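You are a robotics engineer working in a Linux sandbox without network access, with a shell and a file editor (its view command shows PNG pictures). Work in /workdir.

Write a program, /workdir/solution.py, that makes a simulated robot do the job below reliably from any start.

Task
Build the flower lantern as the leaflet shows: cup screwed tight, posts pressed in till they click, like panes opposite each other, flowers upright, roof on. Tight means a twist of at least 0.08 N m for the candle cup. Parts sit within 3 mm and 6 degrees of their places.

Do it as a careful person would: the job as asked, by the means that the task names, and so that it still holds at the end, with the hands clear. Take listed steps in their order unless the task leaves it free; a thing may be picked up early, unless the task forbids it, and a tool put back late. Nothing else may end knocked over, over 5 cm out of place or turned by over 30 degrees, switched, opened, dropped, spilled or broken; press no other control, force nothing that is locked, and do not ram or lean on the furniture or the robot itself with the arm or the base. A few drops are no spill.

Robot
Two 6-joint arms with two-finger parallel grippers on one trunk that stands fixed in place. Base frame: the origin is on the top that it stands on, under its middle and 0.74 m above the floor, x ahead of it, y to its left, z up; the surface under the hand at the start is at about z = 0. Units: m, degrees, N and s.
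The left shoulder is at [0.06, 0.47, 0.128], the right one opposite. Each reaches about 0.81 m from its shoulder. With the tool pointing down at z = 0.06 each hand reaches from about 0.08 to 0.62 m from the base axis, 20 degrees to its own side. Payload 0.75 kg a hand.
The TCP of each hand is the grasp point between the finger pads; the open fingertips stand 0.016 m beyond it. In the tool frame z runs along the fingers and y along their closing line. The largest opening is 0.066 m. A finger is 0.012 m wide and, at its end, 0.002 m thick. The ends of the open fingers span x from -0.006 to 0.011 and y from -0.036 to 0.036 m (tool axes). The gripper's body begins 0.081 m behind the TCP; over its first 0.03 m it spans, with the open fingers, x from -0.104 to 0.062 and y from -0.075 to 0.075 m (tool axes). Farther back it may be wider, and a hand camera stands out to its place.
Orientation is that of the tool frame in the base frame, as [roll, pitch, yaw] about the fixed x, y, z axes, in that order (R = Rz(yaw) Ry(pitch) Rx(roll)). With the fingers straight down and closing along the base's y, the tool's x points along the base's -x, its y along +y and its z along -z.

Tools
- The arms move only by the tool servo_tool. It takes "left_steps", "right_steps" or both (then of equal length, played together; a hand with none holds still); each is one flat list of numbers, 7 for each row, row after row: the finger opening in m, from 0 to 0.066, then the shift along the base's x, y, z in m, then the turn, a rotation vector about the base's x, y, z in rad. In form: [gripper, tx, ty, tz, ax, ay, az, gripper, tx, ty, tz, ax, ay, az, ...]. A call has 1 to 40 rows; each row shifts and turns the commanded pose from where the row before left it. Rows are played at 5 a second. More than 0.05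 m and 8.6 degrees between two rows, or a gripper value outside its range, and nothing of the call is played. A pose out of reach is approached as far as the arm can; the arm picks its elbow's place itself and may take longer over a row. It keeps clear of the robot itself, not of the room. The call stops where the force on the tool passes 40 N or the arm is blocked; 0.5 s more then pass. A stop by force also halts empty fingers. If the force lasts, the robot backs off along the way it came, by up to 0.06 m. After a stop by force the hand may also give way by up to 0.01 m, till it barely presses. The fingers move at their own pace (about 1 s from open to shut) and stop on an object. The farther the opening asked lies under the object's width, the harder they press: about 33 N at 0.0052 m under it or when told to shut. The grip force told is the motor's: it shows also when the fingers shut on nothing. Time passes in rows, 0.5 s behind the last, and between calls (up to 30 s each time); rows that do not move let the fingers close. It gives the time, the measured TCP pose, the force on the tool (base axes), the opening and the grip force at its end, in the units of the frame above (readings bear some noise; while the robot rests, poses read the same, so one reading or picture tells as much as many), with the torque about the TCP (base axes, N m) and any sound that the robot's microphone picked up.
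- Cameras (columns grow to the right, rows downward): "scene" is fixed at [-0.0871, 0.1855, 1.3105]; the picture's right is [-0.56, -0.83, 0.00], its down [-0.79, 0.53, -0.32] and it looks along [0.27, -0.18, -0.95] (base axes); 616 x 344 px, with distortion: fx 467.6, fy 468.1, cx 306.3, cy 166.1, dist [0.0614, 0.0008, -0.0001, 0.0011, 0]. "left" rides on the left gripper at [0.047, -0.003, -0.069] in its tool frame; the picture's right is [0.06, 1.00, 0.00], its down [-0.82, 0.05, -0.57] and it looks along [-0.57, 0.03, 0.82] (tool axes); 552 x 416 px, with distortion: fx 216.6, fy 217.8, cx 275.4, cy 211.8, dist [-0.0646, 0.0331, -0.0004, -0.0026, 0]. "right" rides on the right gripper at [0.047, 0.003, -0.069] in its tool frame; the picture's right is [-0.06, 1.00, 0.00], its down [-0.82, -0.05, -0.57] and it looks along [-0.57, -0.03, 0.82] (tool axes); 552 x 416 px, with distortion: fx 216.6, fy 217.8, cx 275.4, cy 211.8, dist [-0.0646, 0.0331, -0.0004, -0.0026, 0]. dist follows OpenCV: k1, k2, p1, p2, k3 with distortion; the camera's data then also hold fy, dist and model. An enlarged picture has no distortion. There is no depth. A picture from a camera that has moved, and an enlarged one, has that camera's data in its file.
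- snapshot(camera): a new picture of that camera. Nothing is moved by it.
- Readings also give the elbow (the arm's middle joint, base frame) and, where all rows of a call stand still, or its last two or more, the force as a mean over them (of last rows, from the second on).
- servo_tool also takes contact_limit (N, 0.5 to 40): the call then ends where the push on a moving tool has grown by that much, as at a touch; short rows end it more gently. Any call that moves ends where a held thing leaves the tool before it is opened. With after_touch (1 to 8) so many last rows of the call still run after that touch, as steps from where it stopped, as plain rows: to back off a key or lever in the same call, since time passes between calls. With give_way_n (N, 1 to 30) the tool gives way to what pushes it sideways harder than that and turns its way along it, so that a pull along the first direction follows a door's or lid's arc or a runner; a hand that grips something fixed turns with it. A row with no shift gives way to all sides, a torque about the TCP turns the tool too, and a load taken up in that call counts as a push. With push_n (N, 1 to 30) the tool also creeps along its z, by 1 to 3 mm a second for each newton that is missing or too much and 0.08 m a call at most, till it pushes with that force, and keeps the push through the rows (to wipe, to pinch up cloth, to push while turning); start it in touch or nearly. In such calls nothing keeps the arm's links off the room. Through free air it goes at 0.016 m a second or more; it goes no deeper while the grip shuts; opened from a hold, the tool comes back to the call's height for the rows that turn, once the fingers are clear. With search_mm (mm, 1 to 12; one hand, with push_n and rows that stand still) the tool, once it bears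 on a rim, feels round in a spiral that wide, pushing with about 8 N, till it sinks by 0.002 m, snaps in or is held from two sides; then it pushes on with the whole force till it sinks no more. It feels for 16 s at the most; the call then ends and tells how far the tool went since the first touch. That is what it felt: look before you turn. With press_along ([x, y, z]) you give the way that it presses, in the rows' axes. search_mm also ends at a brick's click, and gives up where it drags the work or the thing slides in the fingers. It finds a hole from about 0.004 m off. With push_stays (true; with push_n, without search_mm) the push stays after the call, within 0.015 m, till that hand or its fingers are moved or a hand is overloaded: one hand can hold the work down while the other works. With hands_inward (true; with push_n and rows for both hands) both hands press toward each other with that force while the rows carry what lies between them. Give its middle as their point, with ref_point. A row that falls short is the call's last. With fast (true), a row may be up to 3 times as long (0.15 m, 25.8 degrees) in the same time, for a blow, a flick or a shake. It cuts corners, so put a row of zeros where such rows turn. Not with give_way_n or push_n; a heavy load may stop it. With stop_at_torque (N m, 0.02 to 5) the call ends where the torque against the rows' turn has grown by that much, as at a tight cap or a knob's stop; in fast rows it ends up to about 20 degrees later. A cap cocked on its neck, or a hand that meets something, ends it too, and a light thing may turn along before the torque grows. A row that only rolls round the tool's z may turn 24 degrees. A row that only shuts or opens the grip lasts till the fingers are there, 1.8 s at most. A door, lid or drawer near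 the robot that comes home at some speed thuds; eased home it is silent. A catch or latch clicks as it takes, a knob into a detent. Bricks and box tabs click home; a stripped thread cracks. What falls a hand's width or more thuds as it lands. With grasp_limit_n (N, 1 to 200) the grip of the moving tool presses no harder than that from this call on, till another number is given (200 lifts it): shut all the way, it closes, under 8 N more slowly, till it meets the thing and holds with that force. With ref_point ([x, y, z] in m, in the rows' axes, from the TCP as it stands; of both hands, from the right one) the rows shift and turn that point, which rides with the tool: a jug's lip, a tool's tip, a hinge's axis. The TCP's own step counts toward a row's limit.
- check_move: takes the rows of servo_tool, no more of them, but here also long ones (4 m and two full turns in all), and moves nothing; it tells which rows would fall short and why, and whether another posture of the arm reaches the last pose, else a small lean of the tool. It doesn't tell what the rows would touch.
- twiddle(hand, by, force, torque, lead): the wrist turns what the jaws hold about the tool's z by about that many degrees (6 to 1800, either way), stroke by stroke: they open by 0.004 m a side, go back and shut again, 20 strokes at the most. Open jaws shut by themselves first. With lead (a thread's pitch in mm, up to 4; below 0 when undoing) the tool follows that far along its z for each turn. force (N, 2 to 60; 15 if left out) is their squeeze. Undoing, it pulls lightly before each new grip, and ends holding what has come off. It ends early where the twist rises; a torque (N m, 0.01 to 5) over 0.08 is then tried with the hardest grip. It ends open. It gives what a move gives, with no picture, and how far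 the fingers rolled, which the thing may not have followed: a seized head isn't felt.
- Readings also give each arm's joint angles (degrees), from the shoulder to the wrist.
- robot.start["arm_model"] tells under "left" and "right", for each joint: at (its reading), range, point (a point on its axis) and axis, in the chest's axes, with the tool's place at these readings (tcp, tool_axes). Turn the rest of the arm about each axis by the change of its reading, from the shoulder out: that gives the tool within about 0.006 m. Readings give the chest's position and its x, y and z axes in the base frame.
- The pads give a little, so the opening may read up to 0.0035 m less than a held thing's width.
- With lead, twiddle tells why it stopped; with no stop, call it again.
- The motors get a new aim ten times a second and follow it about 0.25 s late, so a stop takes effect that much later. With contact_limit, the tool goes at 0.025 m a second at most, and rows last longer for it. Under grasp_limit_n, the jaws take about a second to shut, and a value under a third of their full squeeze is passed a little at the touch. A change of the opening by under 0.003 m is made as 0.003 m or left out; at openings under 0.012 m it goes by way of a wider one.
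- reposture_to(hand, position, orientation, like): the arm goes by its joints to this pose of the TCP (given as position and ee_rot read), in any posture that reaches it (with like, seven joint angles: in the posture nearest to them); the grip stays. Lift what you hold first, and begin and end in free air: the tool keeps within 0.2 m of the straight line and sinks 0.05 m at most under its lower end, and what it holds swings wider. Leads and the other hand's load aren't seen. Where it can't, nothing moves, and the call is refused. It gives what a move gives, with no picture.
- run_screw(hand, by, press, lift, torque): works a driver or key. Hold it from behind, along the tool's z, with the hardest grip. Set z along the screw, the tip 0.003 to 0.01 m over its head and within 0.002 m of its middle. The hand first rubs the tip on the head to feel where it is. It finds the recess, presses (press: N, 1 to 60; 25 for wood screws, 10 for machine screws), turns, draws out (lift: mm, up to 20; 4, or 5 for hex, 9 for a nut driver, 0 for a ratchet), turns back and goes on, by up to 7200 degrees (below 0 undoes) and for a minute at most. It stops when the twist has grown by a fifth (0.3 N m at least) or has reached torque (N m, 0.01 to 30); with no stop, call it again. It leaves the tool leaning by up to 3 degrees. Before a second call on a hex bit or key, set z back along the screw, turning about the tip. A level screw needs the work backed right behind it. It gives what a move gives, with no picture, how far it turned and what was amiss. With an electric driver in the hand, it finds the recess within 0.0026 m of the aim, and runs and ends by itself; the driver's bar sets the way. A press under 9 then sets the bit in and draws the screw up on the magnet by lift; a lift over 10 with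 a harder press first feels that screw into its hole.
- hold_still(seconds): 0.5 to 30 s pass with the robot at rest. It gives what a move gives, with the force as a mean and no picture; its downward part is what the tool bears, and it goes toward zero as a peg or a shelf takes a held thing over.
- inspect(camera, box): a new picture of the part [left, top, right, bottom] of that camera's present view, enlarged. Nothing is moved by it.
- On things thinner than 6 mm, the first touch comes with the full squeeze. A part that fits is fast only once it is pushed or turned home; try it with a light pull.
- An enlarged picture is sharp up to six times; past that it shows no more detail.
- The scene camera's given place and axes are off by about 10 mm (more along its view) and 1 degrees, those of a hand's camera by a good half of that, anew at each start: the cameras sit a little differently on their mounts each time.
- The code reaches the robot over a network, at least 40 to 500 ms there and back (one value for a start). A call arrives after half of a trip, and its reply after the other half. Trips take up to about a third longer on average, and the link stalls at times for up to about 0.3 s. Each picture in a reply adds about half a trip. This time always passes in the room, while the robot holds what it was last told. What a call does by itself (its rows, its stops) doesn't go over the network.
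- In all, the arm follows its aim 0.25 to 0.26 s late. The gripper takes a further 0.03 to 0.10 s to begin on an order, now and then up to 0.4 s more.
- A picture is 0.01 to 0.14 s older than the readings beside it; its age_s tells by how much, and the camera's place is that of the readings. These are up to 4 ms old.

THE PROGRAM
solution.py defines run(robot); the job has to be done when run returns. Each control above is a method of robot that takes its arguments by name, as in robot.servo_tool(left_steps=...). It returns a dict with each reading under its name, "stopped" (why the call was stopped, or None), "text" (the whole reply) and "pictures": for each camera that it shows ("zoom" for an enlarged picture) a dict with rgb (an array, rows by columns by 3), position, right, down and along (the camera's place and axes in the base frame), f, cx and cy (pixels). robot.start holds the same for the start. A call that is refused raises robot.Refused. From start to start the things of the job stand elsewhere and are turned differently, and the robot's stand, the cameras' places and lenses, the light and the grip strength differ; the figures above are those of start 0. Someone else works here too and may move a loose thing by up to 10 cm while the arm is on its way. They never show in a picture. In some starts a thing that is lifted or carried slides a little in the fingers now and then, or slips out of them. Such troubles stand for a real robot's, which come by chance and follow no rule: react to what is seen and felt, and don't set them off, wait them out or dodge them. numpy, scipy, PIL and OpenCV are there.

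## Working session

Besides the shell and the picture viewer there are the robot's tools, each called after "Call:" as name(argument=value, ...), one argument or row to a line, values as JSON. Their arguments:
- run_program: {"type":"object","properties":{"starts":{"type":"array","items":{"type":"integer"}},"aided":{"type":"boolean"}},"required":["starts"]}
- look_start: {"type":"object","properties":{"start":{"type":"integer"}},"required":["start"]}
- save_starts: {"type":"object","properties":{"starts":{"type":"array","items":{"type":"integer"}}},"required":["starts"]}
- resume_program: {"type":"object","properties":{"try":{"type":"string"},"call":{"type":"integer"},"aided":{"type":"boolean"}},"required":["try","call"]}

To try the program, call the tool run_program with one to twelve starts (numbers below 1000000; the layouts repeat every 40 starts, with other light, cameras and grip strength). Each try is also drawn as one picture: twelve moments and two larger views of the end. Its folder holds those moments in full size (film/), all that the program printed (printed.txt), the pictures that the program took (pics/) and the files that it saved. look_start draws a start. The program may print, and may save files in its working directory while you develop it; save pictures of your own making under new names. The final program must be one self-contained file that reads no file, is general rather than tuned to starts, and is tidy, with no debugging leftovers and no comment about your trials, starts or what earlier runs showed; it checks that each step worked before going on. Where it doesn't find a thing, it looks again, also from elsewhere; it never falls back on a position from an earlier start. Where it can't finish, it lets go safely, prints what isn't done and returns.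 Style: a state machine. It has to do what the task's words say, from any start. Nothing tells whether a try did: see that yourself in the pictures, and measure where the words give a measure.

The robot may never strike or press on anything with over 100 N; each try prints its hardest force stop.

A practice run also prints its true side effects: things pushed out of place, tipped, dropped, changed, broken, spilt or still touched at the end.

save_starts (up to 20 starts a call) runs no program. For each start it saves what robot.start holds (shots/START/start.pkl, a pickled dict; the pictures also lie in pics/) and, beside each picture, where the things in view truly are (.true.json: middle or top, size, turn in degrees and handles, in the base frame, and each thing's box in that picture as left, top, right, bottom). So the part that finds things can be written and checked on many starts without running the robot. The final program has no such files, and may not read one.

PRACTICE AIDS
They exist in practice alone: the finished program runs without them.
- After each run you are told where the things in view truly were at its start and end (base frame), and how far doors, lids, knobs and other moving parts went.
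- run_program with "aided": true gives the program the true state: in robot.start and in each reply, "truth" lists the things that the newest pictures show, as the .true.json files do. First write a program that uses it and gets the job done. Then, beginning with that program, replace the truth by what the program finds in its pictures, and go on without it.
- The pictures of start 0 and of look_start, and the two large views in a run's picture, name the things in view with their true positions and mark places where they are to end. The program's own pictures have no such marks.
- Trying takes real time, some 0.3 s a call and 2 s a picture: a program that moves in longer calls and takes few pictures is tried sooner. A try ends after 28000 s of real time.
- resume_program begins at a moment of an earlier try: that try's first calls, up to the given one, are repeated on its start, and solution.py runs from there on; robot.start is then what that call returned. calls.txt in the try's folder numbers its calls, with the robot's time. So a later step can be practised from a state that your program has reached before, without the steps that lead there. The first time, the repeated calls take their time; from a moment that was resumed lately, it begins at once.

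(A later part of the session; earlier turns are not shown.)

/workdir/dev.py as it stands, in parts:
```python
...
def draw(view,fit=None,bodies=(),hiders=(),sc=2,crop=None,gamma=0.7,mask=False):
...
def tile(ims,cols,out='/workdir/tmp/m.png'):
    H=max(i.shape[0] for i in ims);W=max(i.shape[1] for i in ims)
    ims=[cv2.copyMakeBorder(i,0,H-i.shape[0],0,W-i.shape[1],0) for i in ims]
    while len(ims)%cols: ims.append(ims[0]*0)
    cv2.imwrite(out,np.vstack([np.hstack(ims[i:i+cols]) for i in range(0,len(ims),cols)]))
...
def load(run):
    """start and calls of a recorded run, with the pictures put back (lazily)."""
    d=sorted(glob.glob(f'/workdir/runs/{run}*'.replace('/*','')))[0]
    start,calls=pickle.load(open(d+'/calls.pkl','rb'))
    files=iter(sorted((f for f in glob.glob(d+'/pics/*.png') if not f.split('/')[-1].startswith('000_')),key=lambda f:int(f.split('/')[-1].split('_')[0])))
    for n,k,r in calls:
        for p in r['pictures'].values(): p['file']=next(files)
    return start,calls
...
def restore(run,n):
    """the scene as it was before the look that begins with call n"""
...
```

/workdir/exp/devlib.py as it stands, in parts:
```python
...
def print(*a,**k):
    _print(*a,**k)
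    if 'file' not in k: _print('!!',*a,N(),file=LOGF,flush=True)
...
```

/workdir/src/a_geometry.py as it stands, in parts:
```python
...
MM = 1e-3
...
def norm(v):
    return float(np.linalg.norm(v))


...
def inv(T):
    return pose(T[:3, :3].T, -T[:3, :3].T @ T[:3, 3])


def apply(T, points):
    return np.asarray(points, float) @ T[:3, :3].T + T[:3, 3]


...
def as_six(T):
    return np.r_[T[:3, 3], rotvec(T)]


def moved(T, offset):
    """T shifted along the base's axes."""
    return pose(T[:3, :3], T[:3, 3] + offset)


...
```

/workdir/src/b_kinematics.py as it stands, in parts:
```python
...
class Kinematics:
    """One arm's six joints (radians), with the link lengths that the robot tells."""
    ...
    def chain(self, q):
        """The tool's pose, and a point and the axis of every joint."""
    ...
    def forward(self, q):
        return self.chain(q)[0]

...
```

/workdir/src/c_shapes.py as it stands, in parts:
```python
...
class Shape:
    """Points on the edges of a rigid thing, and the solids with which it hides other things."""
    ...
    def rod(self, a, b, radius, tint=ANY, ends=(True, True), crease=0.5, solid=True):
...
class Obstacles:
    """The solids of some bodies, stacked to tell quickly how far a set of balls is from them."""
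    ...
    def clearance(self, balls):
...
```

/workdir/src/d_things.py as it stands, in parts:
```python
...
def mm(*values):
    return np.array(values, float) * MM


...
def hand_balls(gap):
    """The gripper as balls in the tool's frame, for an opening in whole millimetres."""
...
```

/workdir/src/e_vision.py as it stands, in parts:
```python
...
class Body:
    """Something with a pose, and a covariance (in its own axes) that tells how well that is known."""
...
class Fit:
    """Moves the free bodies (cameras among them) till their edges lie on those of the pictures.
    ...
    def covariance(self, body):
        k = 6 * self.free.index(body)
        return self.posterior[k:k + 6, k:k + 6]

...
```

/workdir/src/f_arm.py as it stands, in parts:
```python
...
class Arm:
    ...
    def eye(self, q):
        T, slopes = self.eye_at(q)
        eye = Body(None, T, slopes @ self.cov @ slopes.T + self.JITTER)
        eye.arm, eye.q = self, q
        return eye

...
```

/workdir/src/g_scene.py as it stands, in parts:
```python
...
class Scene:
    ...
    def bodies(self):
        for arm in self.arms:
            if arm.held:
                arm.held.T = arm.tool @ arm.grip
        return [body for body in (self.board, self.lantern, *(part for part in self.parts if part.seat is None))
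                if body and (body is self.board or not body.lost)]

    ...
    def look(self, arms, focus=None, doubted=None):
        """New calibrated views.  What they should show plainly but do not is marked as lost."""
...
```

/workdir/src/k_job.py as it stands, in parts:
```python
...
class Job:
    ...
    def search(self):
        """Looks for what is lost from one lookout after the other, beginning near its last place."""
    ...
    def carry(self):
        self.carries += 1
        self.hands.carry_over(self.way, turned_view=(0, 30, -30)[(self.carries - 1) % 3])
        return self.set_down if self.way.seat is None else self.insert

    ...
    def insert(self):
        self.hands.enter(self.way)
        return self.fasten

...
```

```bash
cd /workdir && cat > tmp/guard.py <<'E'
import sys,re; sys.path.insert(0,'/workdir')
from dev import *
D=[]
for run in('021_start12','021_start21'):
    s,out=pickle.load(open(f'runs/{run}/guard.pkl','rb'))
    kin={h:Kinematics(s,h) for h in('left','right')}
    for h,qs,r in out:
        m=re.search(r'\(row (\d+): ([^;]*); short by ([\d.]+) m',r['text'])
        if m:
            k=int(m[1])-1; step=norm(kin[h].forward(qs[k])[:3,3]-kin[h].forward(qs[k-1])[:3,3])
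            D.append((h,kin[h],qs[k]+(qs[k-1]-qs[k])*min(1,float(m[3])/max(step,1e-6)),m[2],k))
        elif 'every' in r['text']: D.append((h,kin[h],qs[-1],None,40))
        else: print(r['text'][:100])
if __name__=='__main__':
    import collections; print(collections.Counter(d[3] for d in D))
    def cl(d):
        h,kin,q,why,k=d; T,pts,_=kin.chain(q); b=carry(T,hand_balls(66)); foot=kin.shoulder*(1,1,0); o=[]
        for a,e,r in((foot,kin.shoulder+mm(0,0,30),75*MM),(foot,foot+mm(0,0,12),105*MM),((-0.01,0,0),(-0.03,0,1),50*MM),(pts[1],pts[2],42*MM)):
            f=Shape(); f.rod(np.array(a),np.array(e),r); o.append(Obstacles([Body(f,np.eye(4))]).clearance(b)*1e3)
        return o
    B=[d for d in D if d[3] and 'body' in d[3]]; F=[d for d in D if not d[3]]
    cb=np.array([cl(d) for d in B]); cf=np.array([cl(d) for d in F])
    near=np.array([norm(d[1].forward(d[2])[:2,3]-d[1].shoulder[:2])<0.28 for d in B])
    print(len(B),near.sum())
    print('boundary near',np.percentile(cb[near][:,:2].min(1),[0,5,25,50,75,95,100]))
    print('boundary far',np.percentile(cb[~near].min(1),[0,5,25,50,75,95,100]))
    print('free',np.percentile(cf[:,:2].min(1),[0,1,5,25,50]),np.percentile(cf[:,2],[0,1,5,25,50]))
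    for i in np.argsort(-cb.min(1))[:25]:
        h,kin,q,why,k=B[i]; T=kin.forward(q); print(h[0],cb[i].round(),np.degrees(q).round(),(T[:3,3]*1e3).round(),(apply(inv(T),kin.shoulder*(1,1,0.8))*1e3).round())
E
python tmp/guard.py
```

```text
Counter({None: 1042, "the arm would meet the robot's body": 358})
358 267
boundary near [-36.217 -12.887   6.47   17.584  28.477  40.73   46.244]
boundary far [-84.105 -67.189 -55.676 -45.188 -36.647  -9.311   4.707]
free [-20.694  -6.974  15.827  50.583  94.573] [-44.147 -22.82    3.691  87.79  177.045]
l [ 46.  55. 300.  81.] [  9.  -5. 157.  67.  50.  28.] [216. 303.  27.] [ -23.  178. -160.]
l [ 45.  54. 319.  90.] [ 21.  16. 128.  17.  99.   8.] [172. 365.  71.] [81. 97. 93.]
l [ 45.  48. 497.  66.] [ -57.    5.  138.   28.   89. -169.] [209. 525.  74.] [ -74. -141.   29.]
r [ 44.  58. 501.  78.] [ -57.    2.  137.   26.   90. -159.] [ 205. -532.   82.] [-52. 145.  38.]
l [ 44.  55. 330.  69.] [   7.    4.  136.   26.   92. -167.] [177. 367.  82.] [ -67. -135.   42.]
r [ 43.  50. 343.  91.] [ 28.  10. 131. -10.  94.  -6.] [ 201. -434.   68.] [105.  60.  88.]
r [ 43.  45. 488.  91.] [-37.   0. 135.  12.  85.  10.] [ 199. -521.   65.] [119. -78.  55.]
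l [ 43.  46. 428.  79.] [ -20.   -8.  139.   10.   79. -144.] [209. 486.  64.] [ -90. -121.   33.]
r [ 42.  46. 483.  77.] [ -42.   -5.  140.   22.   82. -155.] [ 212. -507.   69.] [-71. 141.  23.]
l [ 41.  70. 151.  78.] [116.  -9. 136. -14.  87. -18.] [ 42. 322.  92.] [  95. -100.   59.]
r [ 41.  68. 500.  73.] [-63.   5. 137.  28.  93.  18.] [ 201. -539.   87.] [  45. -146.   38.]
l [ 41.  66. 266.  73.] [ 50.   9. 131. -20. 100. 168.] [198. 412.  92.] [-59. 111.  82.]
r [ 41.  55. 455.  79.] [-45.   5. 151.  57.  70.  25.] [ 274. -462.   45.] [  -3. -193. -108.]
r [ 40.  41. 464.  82.] [-37.   1. 139.  23.  85.   4.] [ 211. -486.   66.] [ 108. -108.   31.]
r [ 40.  67. 284.  73.] [ 33. -16. 140.  14.  81.  23.] [ 156. -350.   90.] [ 101. -111.   34.]
r [ 39.  50. 178.  46.] [108. -18. 143.  -9.  76. 160.] [  45. -330.   74.] [-116.  -82.   19.]
r [ 39.  43. 381.  90.] [ -2.  21. 129.  17.  99.   7.] [ 198. -417.   60.] [ 81. -94.  90.]
l [ 39.  58. 147.  72.] [ 78.  16. 138. -33.  96. -12.] [191. 381.  77.] [  41. -153.   24.]
r [ 40.  39. 287.  77.] [ 30. -12. 144.  18.  73.  15.] [ 155. -347.   60.] [ 118. -109.    0.]
r [ 39.  51. 244.  74.] [ 56.  -2. 140. -27.  85. -10.] [ 207. -414.   75.] [ 86. 133.  18.]
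l [ 38.  40. 197.  62.] [  66.    1.  136.    6.   86. -161.] [ 96. 339.  60.] [-111.  -68.   58.]
l [ 38.  46. 397.  73.] [ -7.  -6. 140.  21.  80.  28.] [207. 418.  65.] [ 73. 141.  19.]
l [ 38.  77. 465.  73.] [-28. -22. 140.   8.  84.   7.] [190. 507. 103.] [116.  51.  47.]
l [ 38.  47. 235.  77.] [ 62.   4. 149. -51.  73. 164.] [256. 420.  51.] [-37. 187. -85.]
l [ 43.  38. 219.  90.] [ 64.  14. 146. -49.  78.  -5.] [250. 420.  40.] [  74. -180.  -68.]
```

```bash
cd /workdir && cat > tmp/guard2.py <<'E'
import sys; sys.path.insert(0,'/workdir/tmp')
from guard import *
from scipy.optimize import least_squares
def rel(d):
    T=d[1].forward(d[2]); T=moved(T,-d[1].shoulder*(1,1,0)); return T
near=[d for d in D if norm(rel(d)[:2,3])<0.285]
B=np.array([rel(d) for d in near if d[3]]); F=np.array([rel(d) for d in near if not d[3]])
def clear(p,Ts):
    R,h,R2,h2=p[:4]; S=p[4:].reshape(-1,4); S=np.vstack([S,S*(1,-1,1,1)])
    P=(Ts[:,:3,:3]@S[:,:3].T).transpose(0,2,1)+Ts[:,None,:3,3]*1e3
    r=np.hypot(P[...,0],P[...,1]); z=P[...,2]
    d=np.hypot(np.maximum(r-R,0),np.maximum(z-h,0))
    d2=np.hypot(np.maximum(r-R2,0),np.maximum(z-h2,0))
    return (np.minimum(d,d2)-S[:,3]).min(1)
rng=np.random.default_rng(0); res=[]
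for n in(3,4,5):
  for t in range(8):
    S=np.array([(-70,20,-100,40),(50,20,-80,40),(0,50,-85,40),(0,30,-10,30),(0,0,-150,50)][:n])+rng.normal(size=(n,4))*12
    p0=np.r_[50,150,70,60,S.ravel()]
    r=least_squares(lambda p:np.r_[clear(p,B),np.minimum(clear(p,F),0),0.02*(p-p0)],p0,loss='soft_l1',f_scale=3)
    res.append((n,r.cost,r.x))
  n,c,x=min([r for r in res if r[0]==n],key=lambda r:r[1]); print(n,c,x[:4].round(),x[4:].reshape(-1,4).round().tolist(),np.percentile(clear(x,B),[0,2,10,50,90,98,100]).round(),np.sort(clear(x,F))[:4].round())
E
OMP_NUM_THREADS=1 python tmp/guard2.py
```

```text
3 4.6545443062444045 [132. 150. 146.  94.] [[-58.0, 14.0, -78.0, 0.0], [10.0, 48.0, -17.0, 0.0], [-4.0, 50.0, -87.0, 0.0]] [-0. -0. -0. -0. -0.  0.  0.] [-0. -0. -0. -0.]
4 35.66559635139795 [ 74. 150. 131.  91.] [[-39.0, 38.0, -158.0, 18.0], [58.0, 50.0, -12.0, 0.0], [-1.0, 56.0, -78.0, 4.0], [-24.0, 67.0, 44.0, 0.0]] [-4. -0. -0. -0. -0.  0.  4.] [-2. -1. -0. -0.]
5 1495.535920343469 [ 35. 137. 106.  80.] [[-9.0, 42.0, -88.0, 45.0], [46.0, 17.0, -67.0, 24.0], [-1.0, 38.0, -39.0, 32.0], [2.0, 32.0, 6.0, 17.0], [-8.0, -5.0, -163.0, 46.0]] [-12. -10.  -5.   0.   6.   8.  11.] [-10.  -7.  -5.  -4.]
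```

```bash
cd /workdir && cat > tmp/guard2.py <<'E'
import sys; sys.path.insert(0,'/workdir/tmp')
from guard import *
from scipy.optimize import least_squares
def rel(d):
    T=d[1].forward(d[2]); T=moved(T,-d[1].shoulder*(1,1,0)); return T
near=[d for d in D if norm(rel(d)[:2,3])<0.285]
B=np.array([rel(d) for d in near if d[3]]); F=np.array([rel(d) for d in near if not d[3]])
def sd(a,b): return np.hypot(np.maximum(a,0),np.maximum(b,0))+np.minimum(np.maximum(a,b),0)
def clear(p,Ts,mode):
    R,h,R2,h2=p[:4]; S=p[4:].reshape(-1,4); S=np.vstack([S,S*(1,-1,1,1)])
    P=(Ts[:,:3,:3]@S[:,:3].T).transpose(0,2,1)+Ts[:,None,:3,3]*1e3
    r=np.hypot(P[...,0],P[...,1]); z=P[...,2]
    d=sd(r-R,z-h)
    d2=sd(r-R2,z-h2) if mode==0 else sd(sd(np.abs(P[...,0])-R2,np.abs(P[...,1])-R2),z-h2)
    return (np.minimum(d,d2)-S[:,3]).min(1)
rng=np.random.default_rng(0)
for mode in(0,1):
 for n in(2,3,4,6):
  res=[]
  for t in range(8):
    S=np.array([(0,50,-85,40),(0,30,-10,30),(-70,20,-100,40),(50,20,-80,40),(0,0,-150,50),(0,40,-50,30)][:n])+rng.normal(size=(n,4))*12
    p0=np.r_[50,150,70,60,S.ravel()]
    r=least_squares(lambda p:np.r_[clear(p,B,mode),np.minimum(clear(p,F,mode),0),0.03*(p-p0)],p0,loss='soft_l1',f_scale=3,max_nfev=150)
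    res.append((r.cost,r.x))
  c,x=min(res,key=lambda r:r[0]); print(mode,n,round(c),x[:4].round(),x[4:].reshape(-1,4).round().tolist(),np.percentile(clear(x,B,mode),[0,2,10,50,90,98,100]).round(),np.sort(clear(x,F,mode))[:4].round())
E
OMP_NUM_THREADS=1 python tmp/guard2.py
```

```text
0 2 1872 [ 33. 130.  98.  76.] [[-1.0, 34.0, -66.0, 55.0], [1.0, 33.0, 1.0, 27.0]] [-17. -12.  -6.   0.   6.  11.  16.] [-16. -10.  -3.  -3.]
0 3 1865 [ 54. 125. 100.  77.] [[-0.0, 35.0, -66.0, 54.0], [2.0, 33.0, 3.0, 24.0], [-59.0, 13.0, -78.0, 25.0]] [-18. -11.  -5.   0.   6.  12.  15.] [-15. -10.  -3.  -3.]
0 4 1718 [ 29. 136. 102.  79.] [[-0.0, 39.0, -53.0, 43.0], [-33.0, 15.0, -21.0, 8.0], [-39.0, 64.0, -145.0, 21.0], [2.0, 33.0, 4.0, 22.0]] [-17. -10.  -5.   0.   6.   9.  16.] [-13. -11.  -4.  -4.]
0 6 1523 [ 33. 150. 105.  80.] [[-0.0, 37.0, -41.0, 35.0], [2.0, 32.0, 6.0, 18.0], [-57.0, 22.0, -111.0, 36.0], [46.0, 16.0, -110.0, 30.0], [-9.0, 42.0, -88.0, 45.0], [-5.0, 37.0, -97.0, 36.0]] [-12. -10.  -5.   0.   6.   8.  11.] [-10. -10.  -5.  -5.]
1 2 1887 [90. 73. 69. 73.] [[-2.0, 32.0, -80.0, 68.0], [1.0, -33.0, -7.0, 39.0]] [-13. -10.  -6.  -0.   6.  10.  12.] [-11.  -9.  -6.  -4.]
1 3 2364 [-38. 122.  19.  48.] [[1.0, 37.0, -57.0, 127.0], [1.0, 30.0, -5.0, 108.0], [-41.0, 79.0, -93.0, 88.0]] [-30. -19.  -8.   0.   6.   8.  12.] [-12. -12. -12.  -5.]
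1 4 2290 [ 3. 62. 20. 48.] [[-4.0, 39.0, -60.0, 123.0], [1.0, 31.0, -5.0, 106.0], [-47.0, 82.0, -92.0, 82.0], [27.0, 56.0, -41.0, 94.0]] [-30. -19.  -8.   0.   6.   8.  12.] [-13. -11. -10.  -5.]
1 6 2375 [-13.  93.  21.  48.] [[-6.0, 38.0, -78.0, 129.0], [0.0, 32.0, -6.0, 106.0], [-49.0, -33.0, -67.0, 74.0], [137.0, 52.0, -58.0, 19.0], [-8.0, 5.0, -141.0, 52.0], [31.0, 59.0, -39.0, 89.0]] [-29. -19.  -8.   1.   6.   8.  12.] [-13. -10.  -9.  -5.]
```

```bash
cd /workdir && for s in 2 22; do echo "--- $s"; awk '/^== fetch/{buf=""} {buf=buf"\n"$0} /Setback in "check": the lav/{print buf}' runs/020_start$s/log.txt | grep -v "calib\|hover\|^> \|picked" | cut -c1-330; done
```

```text
--- 2

== fetch #563 lavender pane right direct cost 0.2 tilt 10 short 0
   measure lavender pane #570 [-0.1, -0.0, -0.2, 0.0, 0.1, 0.0] sup 0.95 n 201
   measure lavender pane #589 [-0.6, 0.7, 0.7, 0.0, 0.2, 0.1] sup 0.87 n 496
   sink #606 True 0.2,0.2,140.2|4 1.4,-0.1,136.9|4 -0.2,0.4,135.3|5 -0.9,1.2,131.1|4 -1.7,0.3,128.2|4 0.4,-0.5,124.9|4 -0.5,-0.7,121.3|4 0.4,0.8,117.8|3 -0.3,-0.2,115.9|4 -0.6,-0.3,115.8|-2 -1.2,-0.4,115.8|-3 -1.3,-0.6,115.8|-4 -0.9,-0.7,114.9|-1 0.7,-0.3,113.4|2 0.3,-0.2,108.7|-2 -0.8,-0.6,104.7|-4 (16)
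   sink #621 False -0.5,-1.4,95.3|-4 0.5,-0.7,90.4|2 0.6,-0.3,78.0|3 0.3,-0.9,62.4|3 0.3,-0.6,53.6|2 0.4,-0.1,47.1|1 0.1,-0.2,38.8|2 0.6,0.2,32.9|2 0.4,-0.1,29.3|-0 0.3,-0.1,24.0|3 0.2,0.1,19.1|2 -0.3,-0.2,11.5|2 -0.6,-0.0,4.0|3 0.6,0.1,1.1|14 1.0,1.5,1.1|16 (15)
   measure lavender pane #630 [-0.6, 0.0, -0.9, -0.9, 0.7, 0.2] sup 0.96 n 256
   measure lavender pane #630 [-0.6, 0.0, 0.4, -0.9, 0.7, 0.2] sup 0.96 n 256
   measure lavender pane #630 [0.0, 0.0, -0.0, -0.0, -0.0, -0.0] sup 0.96 n 256
!! Setback in "check": the lavender pane is not home #630

== fetch #635 lavender pane right direct cost 0.1 tilt 10 short 0
   measure lavender pane #641 [0.4, -0.0, 0.9, -1.0, -0.2, -0.1] sup 0.99 n 189
   sink #648 False 0.4,4.5,1.2|11 0.0,5.1,1.1|14 (2)
   measure lavender pane #656 [0.6, -2.5, 0.9, -0.5, -0.4, -0.2] sup 0.99 n 233
   measure lavender pane #656 [0.6, -2.9, 1.5, -0.2, -0.4, -0.2] sup 0.98 n 232
   measure lavender pane #656 [-0.0, -0.0, -0.2, -1.0, -0.0, 0.1] sup 0.99 n 195
!! Setback in "check": the lavender pane is not home #656

== fetch #660 lavender pane right direct cost 0.1 tilt 10 short 0
   measure lavender pane #664 [-0.8, 0.0, -1.2, 0.8, 0.6, -0.2] sup 0.94 n 148
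   sink #672 False 0.8,2.3,1.0|9 1.5,3.4,0.9|12 (2)
   measure lavender pane #680 [-2.1, 0.0, -1.8, 0.6, 1.2, 0.2] sup 0.96 n 124
   measure lavender pane #680 [-0.1, 0.0, -1.8, 0.4, 0.1, 0.2] sup 0.95 n 104
   measure lavender pane #680 [-0.1, 0.0, -1.7, 0.3, 0.1, 0.0] sup 0.97 n 103
!! Setback in "check": the lavender pane is not home #680
--- 22

== fetch #558 lavender pane right direct cost 0.4 tilt 20 short 0
   measure lavender pane #564 [0.0, 0.1, -0.0, 0.0, 0.0, 0.1] sup 0.97 n 204
   measure lavender pane #594 [-0.6, 0.1, -1.1, -0.4, 0.3, 0.4] sup 0.65 n 460
   measure lavender pane #594 [-0.6, 0.1, -1.1, -0.4, 0.3, 0.4] sup 0.65 n 460
   measure lavender pane #594 [-0.6, 0.1, -1.1, -0.4, 0.3, 0.4] sup 0.65 n 460
   sink #610 True 0.3,0.3,136.7|4 0.2,0.2,128.4|4 -0.0,0.1,126.3|4 0.4,-0.7,122.8|5 1.4,-0.7,120.5|3 -0.3,-0.6,117.0|4 -0.5,-0.3,113.4|6 -0.4,-0.3,112.8|-0 -0.4,-0.1,112.1|0 -1.8,-0.6,112.1|-6 -1.6,-0.9,111.1|-6 -0.3,0.1,110.7|2 0.2,-0.6,107.3|-3 -0.3,-0.9,101.8|-5 (14)
   sink #626 False 0.5,-0.9,94.3|-6 0.7,-0.2,87.3|3 0.7,-1.1,76.4|3 -0.1,-1.0,60.2|3 0.1,0.0,53.6|0 0.2,0.1,46.3|2 0.3,0.1,37.0|1 0.1,0.1,33.8|-1 0.0,0.4,32.8|4 0.3,0.7,25.1|3 -0.2,-0.4,17.5|2 -0.1,-0.3,10.7|3 -0.1,-0.5,2.4|3 0.9,0.0,-1.0|8 1.2,1.8,-1.2|12 0.9,2.0,-1.2|9 (16)
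   measure lavender pane #635 [-0.0, -0.0, -2.0, -1.6, 0.2, -0.4] sup 0.87 n 151
   measure lavender pane #635 [-0.0, -0.0, -3.1, -1.5, 0.2, -0.4] sup 0.86 n 150
   measure lavender pane #635 [-0.1, 0.0, -0.0, -0.0, 0.0, -0.0] sup 0.88 n 149
!! Setback in "check": the lavender pane is not home #635

== fetch #639 lavender pane right direct cost 0.4 tilt 20 short 0
   measure lavender pane #645 [-0.0, -0.0, -0.9, 0.1, 0.0, 0.1] sup 0.97 n 79
   sink #648 True  (0)
   measure lavender pane #657 [-0.2, -0.0, 4.3, 0.3, 0.1, -0.1] sup 0.95 n 134
   measure lavender pane #657 [-0.2, 0.0, 0.3, 0.3, 0.1, -0.1] sup 0.96 n 134
   measure lavender pane #657 [0.0, -0.0, 0.0, 0.1, -0.0, 0.0] sup 0.97 n 131
!! Setback in "check": the lavender pane is not home #657
```

```bash
cd /workdir && grep -h RESULT runs/020_start*/log.txt | grep pane | awk '{print $5,$6,$7,$8,$9,$10}' | tr -d '[],' | python -c "
import sys,numpy as np
a=np.loadtxt(sys.stdin); print(len(a)); print(a.mean(0).round(2),a.std(0).round(2),np.abs(a).max(0))"; for k in cup candle post roof; do grep -h "RESULT $k" runs/020_start*/log.txt | awk '{print $4,$5,$6,$7,$8,$9}' | tr -d '[],' | python -c "
import sys,numpy as np
a=np.loadtxt(sys.stdin)[:,:5]; print('$k',len(a),a.mean(0).round(2),a.std(0).round(2),np.abs(a).max(0))"; done
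cat > tmp/chk.py <<'E'
import sys; sys.path.insert(0,'/workdir')
from dev import *
run,n=sys.argv[1],int(sys.argv[2])
S=pickle.load(open(f'runs/{run}/states.pkl','rb')); first=max(k for k in S if k<n)+1
sc,(arms,focus)=restore(run,first); sc.board.name='board'
part=min((p for p in sc.parts if p.seat is None),key=lambda p:norm(p.T[:2,3]-sc.lantern.T[:2,3]))
views=sc.look([sc.arms[i] for i in arms],focus,doubted=part)
rel=lambda T:(as_six(inv(sc.lantern.T)@T)*[1e3,1e3,1e3,57.3,57.3,57.3]).round(1)
print(part.name,'prior',rel(part.T))
hid=[b for b in sc.bodies() if b is not part]
body=Body(part.shape,part.T,part.cov); fit=Fit([(v,body) for v in views],[body],hid,tries=1500)
print(rel(body.T),fit.support[body],np.sqrt(np.diag(fit.covariance(body)))*[1e3,1e3,1e3,57,57,57])
tile([cv2.flip(draw(v,fit,sc=1.3),-1) for v in views],2)
E
OMP_NUM_THREADS=1 python tmp/chk.py 020_start2 630
```

```text
44
[-0.15  0.23  0.33 -0.07  0.05  0.01] [0.33 1.04 0.21 0.36 0.19 0.12] [1.  2.  0.6 2.  0.5 0.4]
cup 11 [ 0.08  0.03  0.62 -0.15 -0.07] [0.32 0.28 0.16 0.51 0.79] [0.7 0.7 0.9 1.  1.2]
candle 11 [-0.41  0.05  0.12  0.19  0.12] [0.52 0.58 0.19 0.25 0.45] [1.3 1.  0.5 0.6 1.1]
post 44 [-0.05  0.05  0.06  0.01  0.02] [0.21 0.3  0.27 0.13 0.08] [0.5 1.2 1.  0.6 0.2]
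roof 11 [ 0.16 -0.16  0.26 -0.01  0.02] [0.34 0.53 0.11 0.07 0.13] [0.6 1.  0.5 0.1 0.2]
lavender pane prior [-47.4   2.4  31.7   1.1  -0.6  -0.2]
[-47.9   2.4  30.8   0.2   0.1  -0. ] 0.9555382215288613 [0.058 2.    0.075 0.194 0.028 0.098]
```

View /workdir/tmp/m.png

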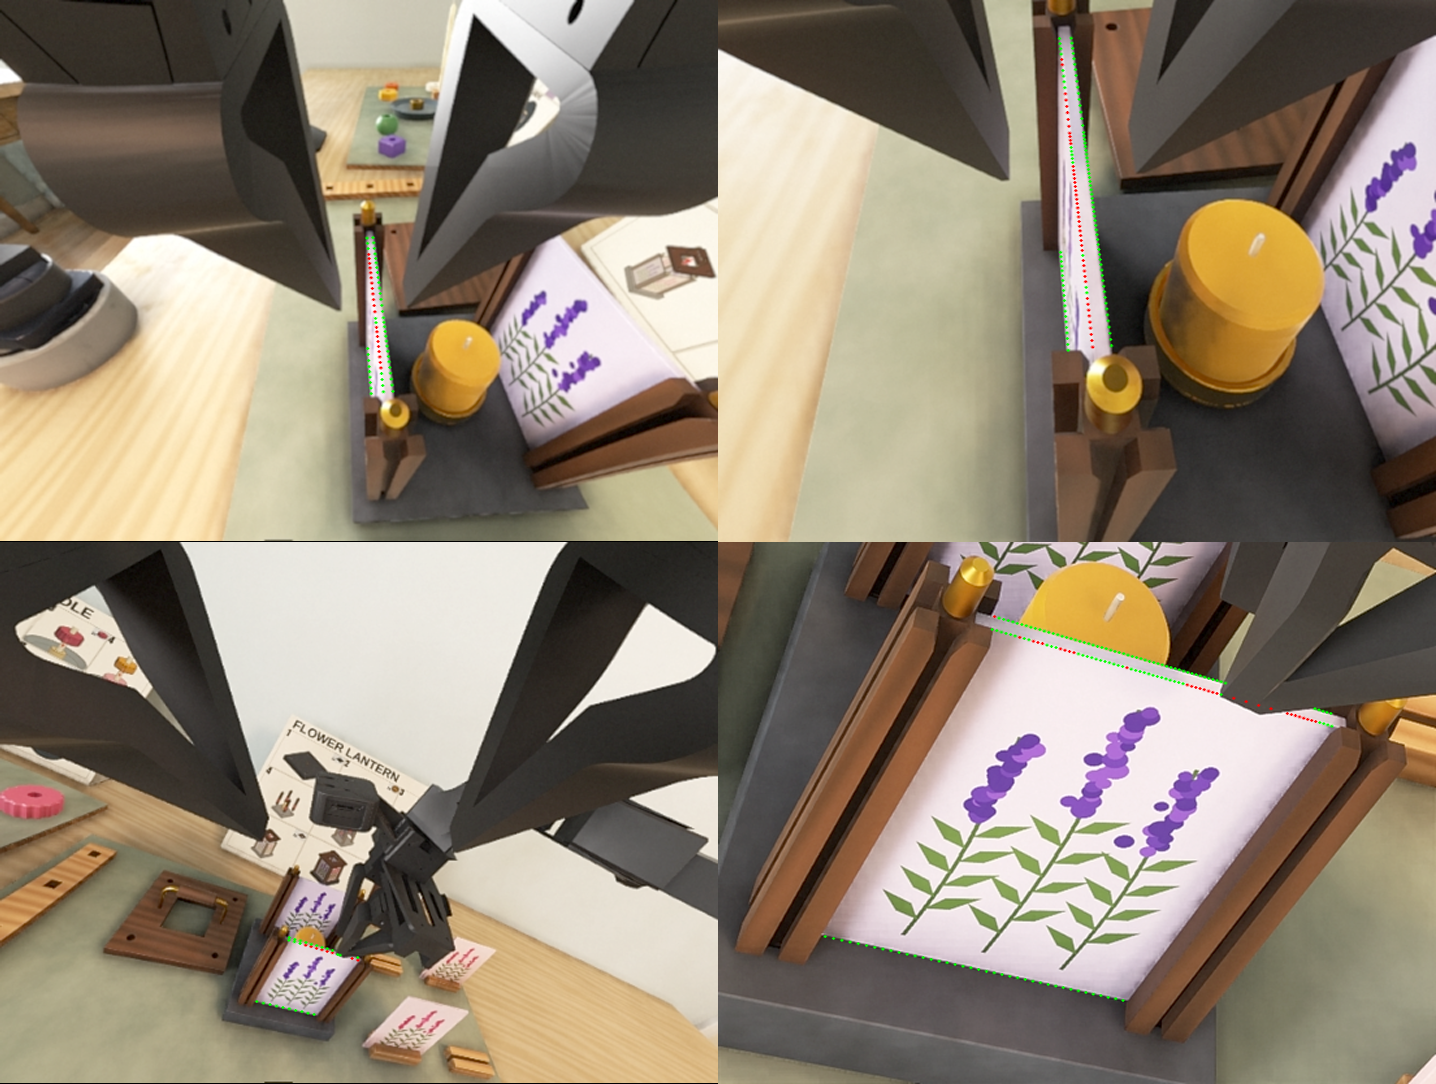

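```bash
cd /workdir && for a in "22 635" "22 657" "2 656" "2 680"; do set -- $a; OMP_NUM_THREADS=1 python tmp/chk.py 020_start$1 $2; done; grep -n "Setback" runs/020_start{6,9,22,28}/log.txt;  for s in 6 9; do echo "--- $s"; awk '/^== fetch/{buf=""} {buf=buf"\n"$0} /Setback in/{print buf}' runs/020_start$s/log.txt | grep -v "calib\|^> \|picked" | cut -c1-300; done
```

```text
lavender pane prior [49.   2.1 29.3  1.  -0.2  0.1]
[49.   2.1 27.3 -0.5 -0.  -0.2] 0.8735936465916612 [1.776 2.    0.096 0.264 0.904 0.141]
lavender pane prior [48.3  2.4 26.4 -0.4  0.1 -0. ]
[48.2  2.4 30.6 -0.1  0.2 -0.1] 0.95457930007446 [0.145 2.    0.191 0.552 0.072 0.128]
lavender pane prior [-48.7   3.5  32.    0.2   0.3   0.3]
[-48.1   1.   32.9  -0.3  -0.1   0.1] 0.9892887746358183 [0.085 1.137 1.512 0.79  0.06  0.08 ]
lavender pane prior [-46.9   4.   31.4   1.1  -0.6  -0.2]
[-49.    4.   29.6   1.7   0.5   0.1] 0.955020080321285 [0.157 2.    1.808 1.934 0.1   0.204]
runs/020_start6/log.txt:175:!! Setback in "insert": the post does not go into its place #566
runs/020_start6/log.txt:244:!! Setback in "check": the lavender pane is not home #775
runs/020_start9/log.txt:212:!! Setback in "check": the lavender pane is not home #627
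runs/020_start9/log.txt:242:!! Setback in "insert": the lavender pane is not seen in the hand #713
runs/020_start22/log.txt:76:!! Setback in "check": the wick is not up #275
runs/020_start22/log.txt:214:!! Setback in "check": the lavender pane is not home #635
runs/020_start22/log.txt:227:!! Setback in "check": the lavender pane is not home #657
runs/020_start28/log.txt:9:!! Setback in "choose": the cup is not where it was #71
--- 6

== fetch #429 post left direct cost 1.2 tilt 30 short 0
   measure post #434 [-0.0, 0.1, 0.4, 0.0, 0.0, -0.0] sup 0.91 n 153
   hover #444 True 1.1,1.0,23.2|-4 (1)
   measure post #450 [3.5, -2.4, -0.5, -1.4, -1.8, 1.8] sup 0.87 n 464
   hover #451 True 0.0,0.2,22.8|-4 (1)
   measure post #457 [-0.4, 0.1, 0.3, -0.1, 0.0, -0.4] sup 0.87 n 461
   hover #457 True  (0)
   sink #465 False -1.0,0.1,18.8|3 -2.0,-0.7,12.9|3 -0.2,-2.6,11.9|7 -0.2,-2.7,11.9|3 -0.1,-2.6,12.0|3 0.6,1.6,12.0|6 0.5,1.5,12.0|1 2.0,-0.7,11.6|14 (8)
   measure post #473 [-2.8, 3.3, 0.1, 1.7, 1.7, -0.6] sup 0.90 n 479
   hover #476 True 0.2,1.5,19.4|3 -0.2,-0.6,24.2|3 (3)
   sink #490 False -0.7,0.3,28.8|-4 1.0,-1.4,33.9|-4 -0.2,-0.4,32.2|-1 -0.3,-0.4,29.6|4 -2.3,0.3,12.8|3 -0.8,-0.6,11.4|4 -0.4,-0.6,11.4|5 0.4,-1.5,11.4|7 0.6,-0.5,11.5|-2 0.6,-0.1,11.7|-2 0.5,-0.1,11.6|6 0.6,-0.2,11.3|-0 0.7,-0.0,11.3|2 1.1,-1.5,11.1|13 (14)
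   measure post #499 [-1.1, 4.2, 0.4, 2.2, 0.5, 0.1] sup 0.87 n 481
   hover #501 True -0.7,-0.0,11.4|3 -0.1,-0.2,20.1|0 (2)
   sink #512 False -0.3,0.5,18.7|1 0.3,-0.2,13.3|3 -0.4,0.8,11.5|-2 -0.3,0.9,11.8|-2 0.4,0.2,12.3|-2 1.9,-0.6,12.7|-2 2.0,-0.6,13.1|-3 0.9,-0.5,13.0|-0 0.6,0.5,10.8|2 0.9,-1.4,10.4|4 0.8,-3.2,10.2|10 (11)
   measure post #521 [-0.2, 3.0, 0.7, 1.7, -0.1, -0.2] sup 0.91 n 495
   hover #521 True  (0)
   sink #529 False -2.8,-0.4,12.0|4 -1.4,-0.9,11.8|4 -0.5,-1.9,11.8|6 2.8,2.3,12.4|-4 1.8,2.0,12.9|-3 4.0,-0.2,12.1|3 3.2,-0.4,11.9|1 3.1,-0.7,11.6|8 (8)
   measure post #538 [0.3, 1.7, -0.1, 0.8, -0.0, 0.2] sup 0.89 n 490
   hover #544 True -1.8,0.8,22.5|-5 0.4,-0.7,25.0|-1 (6)
   sink #557 False 1.5,-1.5,23.2|1 2.6,1.1,22.6|-2 1.5,0.5,23.2|0 -0.8,0.5,18.9|2 -0.6,0.5,16.5|1 0.3,-0.3,14.4|2 0.2,0.5,10.4|-2 0.4,0.0,10.4|4 0.8,-1.0,10.4|7 0.9,-0.8,10.4|0 0.2,-0.4,10.3|6 0.2,-0.4,10.3|-1 0.1,-0.9,10.3|8 (13)
   measure post #566 [1.0, 0.2, 0.3, 0.1, -0.5, 0.3] sup 0.86 n 497
!! Setback in "insert": the post does not go into its place #566

== fetch #681 lavender pane right direct cost 0.4 tilt 20 short 0
   measure lavender pane #687 [-0.2, -0.2, 0.2, -0.1, 0.1, 0.1] sup 0.96 n 197
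   hover #696 True -0.9,1.2,141.6|2 (1)
   measure lavender pane #702 [-0.3, 0.7, -0.7, 0.1, 0.1, 0.2] sup 0.86 n 473
   hover #705 True -2.2,-0.2,134.6|-1 -0.7,0.9,140.7|-4 (3)
   sink #723 False 1.7,1.3,143.2|4 2.0,0.4,139.9|3 -0.3,-0.3,137.6|-0 -0.5,0.3,137.9|4 -1.0,1.3,135.4|4 0.6,0.7,129.3|4 -0.3,-0.2,126.0|4 -0.1,-1.1,123.5|5 1.0,-0.4,120.7|3 -0.4,-0.2,117.2|4 -0.4,-0.5,114.6|4 0.2,-0.6,111.3|4 -3.0,-0.9,113.7|-6 -0.9,-0.6,113.9|0 1.4,0.8,113.3|3 1.1,0.4,112.5|3 0.2,-
   measure lavender pane #731 [-0.0, 2.6, 0.7, 1.3, 0.1, -0.0] sup 0.83 n 472
   hover #735 True 0.6,-0.3,137.7|4 -0.6,-0.5,138.5|-1 (4)
   sink #750 True -0.4,2.5,136.2|4 0.5,0.1,133.4|5 1.8,-0.7,130.6|4 -0.6,-0.3,126.5|4 0.0,-0.1,123.8|4 -0.1,-0.3,121.1|5 0.1,0.1,119.3|5 -0.9,0.0,114.2|4 -0.4,0.1,113.4|3 -2.3,-0.5,113.7|-7 -2.4,-0.6,114.6|-5 -1.0,-0.3,111.6|-5 0.1,-0.5,110.4|-5 0.8,-0.3,109.6|1 0.8,-0.4,104.3|-2 (15)
   sink #766 False 0.0,-0.8,94.9|-4 1.1,-0.5,89.5|-1 0.8,-1.0,78.9|2 0.0,-0.6,65.9|3 -0.6,-0.5,53.2|2 -0.7,0.1,45.6|2 -0.2,0.1,38.6|1 -0.0,0.0,31.7|1 0.7,0.3,26.3|1 0.6,0.2,23.7|1 0.5,0.2,19.6|3 -0.1,-0.4,10.4|0 0.2,0.1,3.4|3 0.9,0.6,0.7|12 1.2,1.0,0.8|12 1.3,1.4,0.8|15 (16)
   measure lavender pane #775 [-0.2, 0.0, -0.9, -1.1, 0.3, -0.1] sup 0.87 n 204
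   measure lavender pane #775 [-0.2, 0.0, -0.2, -1.1, 0.3, -0.1] sup 0.87 n 202
   measure lavender pane #775 [0.0, 0.0, -0.0, -0.0, -0.0, -0.0] sup 0.87 n 204
!! Setback in "check": the lavender pane is not home #775
--- 9

== fetch #556 lavender pane right direct cost 0.1 tilt 10 short 0
   measure lavender pane #562 [-0.2, 0.0, 0.1, 0.2, 0.1, 0.1] sup 0.98 n 200
   hover #574 True -2.1,-0.9,136.2|-4 -0.2,1.2,143.8|-5 (4)
   measure lavender pane #580 [0.9, 0.8, -0.6, -0.1, -0.4, -0.3] sup 0.83 n 473
   hover #588 True 1.7,-0.4,145.9|3 -1.0,0.3,143.5|-6 (8)
   sink #602 True -0.5,2.1,140.2|4 0.1,1.2,129.3|4 0.8,0.6,126.7|4 -0.0,-0.5,123.5|4 -1.2,0.7,122.8|3 -0.5,-0.0,121.8|3 0.3,-0.6,120.8|-2 0.5,-0.6,119.1|3 0.5,-0.3,114.9|3 -0.4,-0.1,112.7|1 -0.7,-0.2,111.6|1 -1.0,-0.5,110.3|-3 -0.5,-0.5,106.7|-3 -0.5,-0.5,102.9|-4 (14)
   sink #618 False 0.3,-0.9,97.1|-0 1.3,-0.6,89.8|2 1.1,-1.0,78.2|3 0.1,-0.8,67.0|2 0.1,-0.4,53.5|2 0.0,-0.5,46.6|1 0.2,-0.3,40.6|2 -0.1,-0.2,32.3|1 0.7,0.4,28.0|2 0.6,-0.1,22.8|2 0.1,0.2,19.5|3 -0.6,0.1,10.5|1 -0.2,0.3,1.4|2 0.7,0.2,0.3|6 1.2,0.9,0.0|8 0.8,1.4,-0.0|11 (16)
   measure lavender pane #627 [-2.9, 0.0, 2.4, -0.3, 0.8, -0.3] sup 0.73 n 300
   measure lavender pane #627 [-2.9, 0.0, 2.6, -0.3, 0.8, -0.3] sup 0.73 n 300
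   measure lavender pane #627 [-0.1, 0.0, 0.1, 0.4, 0.0, 0.3] sup 0.80 n 247
!! Setback in "check": the lavender pane is not home #627

== fetch #631 lavender pane right direct cost 0.1 tilt 10 short 0
   measure lavender pane #637 [-0.1, -8.1, 9.4, 5.1, 0.3, 0.1] sup 0.90 n 223
   hover #652 True 1.7,0.6,141.3|-6 (1)
   measure lavender pane #658 [0.4, 14.2, -0.8, 5.3, -0.1, -0.1] sup 0.39 n 457
   measure lavender pane #658 [1.5, -12.6, -12.7, -1.6, -0.7, 0.2] sup 0.48 n 454
   measure lavender pane #658 [1.6, -12.5, -12.9, -1.3, -0.8, 0.3] sup 0.48 n 458
   hover #659 True 0.8,-0.6,141.4|-6 (1)
   measure lavender pane #665 [0.1, 0.1, 0.1, 0.1, -0.2, -0.2] sup 0.49 n 475
   measure lavender pane #665 [0.2, 0.3, 0.1, 0.3, -0.2, 0.0] sup 0.48 n 481
   measure lavender pane #665 [0.2, 0.2, 0.1, 0.2, -0.2, -0.1] sup 0.49 n 482
   hover #665 True  (0)
   sink #675 False 1.9,1.6,139.7|3 -0.0,0.6,131.3|4 -1.1,1.0,125.8|5 -1.0,0.5,124.1|5 -0.5,0.7,123.8|7 -0.2,0.7,123.5|3 -0.8,-0.2,123.5|0 -0.7,-0.4,123.4|-0 -0.3,-0.2,123.4|6 2.3,-0.5,123.1|13 (10)
   measure lavender pane #683 [0.2, 1.0, 0.0, 0.9, -0.2, 1.1] sup 0.48 n 464
   measure lavender pane #683 [0.2, 1.1, 0.1, 0.9, -0.2, 1.3] sup 0.48 n 460
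   measure lavender pane #683 [0.1, -19.5, -0.0, 0.5, 0.0, 0.6] sup 0.43 n 451
   hover #690 True -2.1,-0.8,137.7|-5 -0.2,0.7,142.6|-2 (7)
   sink #705 False 1.6,2.2,143.3|5 -0.5,-0.2,140.8|-1 0.0,0.1,139.7|5 1.2,0.7,137.6|5 0.7,0.3,131.9|2 0.0,-0.4,128.1|5 -0.3,-0.2,126.1|5 -0.1,0.4,124.2|5 -0.4,0.6,124.2|2 -0.9,0.4,124.1|-1 -1.7,-0.6,124.1|-3 -1.4,-0.9,124.1|2 0.8,-1.0,123.9|4 3.5,0.2,123.5|7 3.0,0.2,123.6|9 (15)
   measure lavender pane #713 [-0.1, 1.1, 0.2, 0.6, -0.2, 0.8] sup 0.44 n 470
   measure lavender pane #713 [-0.2, 1.1, 0.1, 0.6, -0.2, 0.8] sup 0.46 n 470
   measure lavender pane #713 [-0.3, -19.6, 0.3, 0.0, 0.1, 0.5] sup 0.40 n 454
!! Setback in "insert": the lavender pane is not seen in the hand #713
```

```bash
cd /workdir && grep -n "wick" runs/020_start*/log.txt | sed 's/runs.020_//;s/log.txt//' | tr '\n' ' '; sed -n 50,95p runs/020_start22/log.txt | grep -v "calib\|hover" | cut -c1-200; sed -n 1,16p runs/020_start28/log.txt | cut -c1-200; OMP_NUM_THREADS=1 python tmp/chk.py 020_start22 275
```

```text
start0/:48:   wick 0.61 start0/:49:   wick 0.00 start0/:70:   wick 0.56 start14/:48:   wick 0.39 start14/:49:   wick 0.00 start14/:68:   wick 1.75 start16/:61:   wick 0.61 start16/:62:   wick 0.00 start16/:83:   wick 0.54 start2/:56:   wick 0.23 start2/:57:   wick 0.00 start2/:76:   wick 0.89 start21/:148:   wick 0.12 start21/:149:   wick 0.00 start21/:168:   wick 1.72 start22/:46:   wick 0.62 start22/:47:   wick 0.00 start22/:75:   wick -0.13 start22/:76:!! Setback in "check": the wick is not up #275 start22/:81:   wick 0.95 start22/:82:   wick 0.00 start22/:94:   wick 0.48 start28/:69:   wick 0.00 start28/:70:   wick 0.65 start28/:106:   wick 1.33 start38/:48:   wick 0.31 start38/:49:   wick 0.00 start38/:68:   wick 1.64 start4/:48:   wick 0.62 start4/:49: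   wick 0.00 start4/:82:   wick 1.52 start6/:63:   wick 0.00 start6/:64:   wick 0.67 start6/:98:   wick 1.32 start9/:63:   wick 0.00 start9/:64:   wick -0.29 start9/:100:   wick 1.30    measure candle #226 [-0.3, 0.0, 1.6, -0.1, -2.2, -0.0] sup 0.71 n 410
   picked #230 gap 36.5 grip 23.4
> carry #232 t 553.0
   LOW heather pane #242 [-0.2, -0.2, -0.6, -0.1, -0.2, 0.0] sup 0.44 n 45
   measure candle #242 [0.7, 0.1, -2.4, -0.3, 2.7, 0.0] sup 0.60 n 612
   measure candle #242 [0.0, 0.2, -2.0, -0.7, 4.1, -0.0] sup 0.68 n 574
   measure candle #242 [0.0, 0.2, -2.0, -0.7, 4.1, -0.0] sup 0.68 n 574
   measure candle #250 [0.3, 0.3, -0.1, 1.2, -1.4, -0.0] sup 0.64 n 648
   measure candle #250 [-0.4, 0.0, 0.4, 0.6, -0.1, -0.0] sup 0.66 n 572
   measure candle #250 [-0.4, 0.0, 0.4, 0.6, -0.2, -0.0] sup 0.66 n 571
> insert #250 t 585.8
   sink #261 True -2.5,0.6,24.9|-2 0.0,-0.4,28.2|-1 0.1,-0.6,25.6|-1 0.2,-0.6,23.7|1 0.6,1.4,21.7|2 0.2,1.5,21.2|2 0.1,0.8,18.6|1 -0.5,-0.4,15.5|2 0.0,-0.7,13.3|2 1.6,0.0,11.6|5 0.9,-0.3,8.0|2 (11)
> lower #261 t 598.3
   sink #266 False -0.1,-0.6,4.2|1 -0.2,-0.7,0.8|2 1.1,-0.2,0.3|5 1.2,0.1,0.2|6 1.6,0.3,0.2|10 (5)
> check #266 t 603.3
   LOW heather pane #275 [-0.9, 0.0, -0.9, -0.1, 0.0, 0.9] sup 0.43 n 58
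   measure candle #275 [-0.3, -0.2, -0.2, -0.1, 0.5, 0.0] sup 0.70 n 586
   measure candle #275 [-0.3, -0.2, 0.0, -0.1, 0.5, 0.0] sup 0.70 n 586
   measure candle #275 [-0.0, -0.0, -0.0, -0.0, 0.0, 0.0] sup 0.70 n 586
   wick -0.13
!! Setback in "check": the wick is not up #275
> recover #275 t 611.7
   found candle #289 [313.65 -52.46  43.05] tilt 0 sup 0.79/450 score 1.25
   wick 0.95
   wick 0.00
== fetch #289 candle right direct cost 0.0 tilt 0 short 0
   measure candle #293 [0.7, 0.0, 0.7, 0.0, -0.5, 0.0] sup 0.77 n 318
   picked #296 gap 36.9 grip 22.5
> lower #296 t 663.6
   sink #298 False 1.1,1.0,0.6|6 -0.2,1.0,0.3|14 (2)
> check #298 t 665.6
   measure candle #306 [1.3, -0.5, 0.1, -0.1, -1.1, -0.0] sup 0.82 n 330
   measure candle #306 [1.3, -0.5, 0.5, -0.1, -1.1, -0.0] sup 0.82 n 330
   measure candle #306 [0.0, -0.0, 0.0, -0.0, -0.0, -0.0] sup 0.83 n 330
   wick 0.48
RESULT candle #306 [0.6, 0.5, 0.5, -0.1, -0.7, 0.1]
> survey #2 t 1.8
survey [349.4, -144.3, 0.0, 0.0, 0.0, 2.0] [7, 7] lhhl
   found roof #60 [398.02  37.51  10.83] tilt 0 sup 0.94/492 score 1.40
   found candle #60 [168.89  60.63  15.61] tilt 87 sup 0.90/131 score 1.30
   found cup #60 [266.88  73.03  11.38] tilt 12 sup 0.84/180 score 1.24
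   calib #66 l 1.7/0.2 311/388 pl 0.96 [-0.2, -0.2, -0.1]
   calib #71 l 0.9/0.2 447/492 pl 0.00 [-0.2, -0.2, -0.1]
   found cup #71 None
!! Setback in "choose": the cup is not where it was #71
> recover #71 t 161.4
> search #75 t 169.5
   calib #78 l 0.5/0.0 461/525 pl 0.92 [-0.2, -0.1, -0.1]
   calib #81 l 0.1/0.0 474/528 pl 0.97 [-0.2, -0.1, -0.1]
   calib #84 l 0.1/0.1 193/206 pl 0.95 [-0.1, -0.2, -0.1]
   found cup #84 [263.34  69.01  15.7 ] tilt 26 sup 0.86/148 score 1.26
   calib #88 l 0.2/0.1 446/459 pl 0.84 [0.1, -0.1, -0.1]
candle prior [   0.2   -1.2   43.3   -0.4   -0.4 -105.1]
[   0.    -0.8   43.1   -0.     0.1 -105.1] 0.7019641332194705 [0.063 0.051 0.022 0.071 0.076 1.99 ]
```

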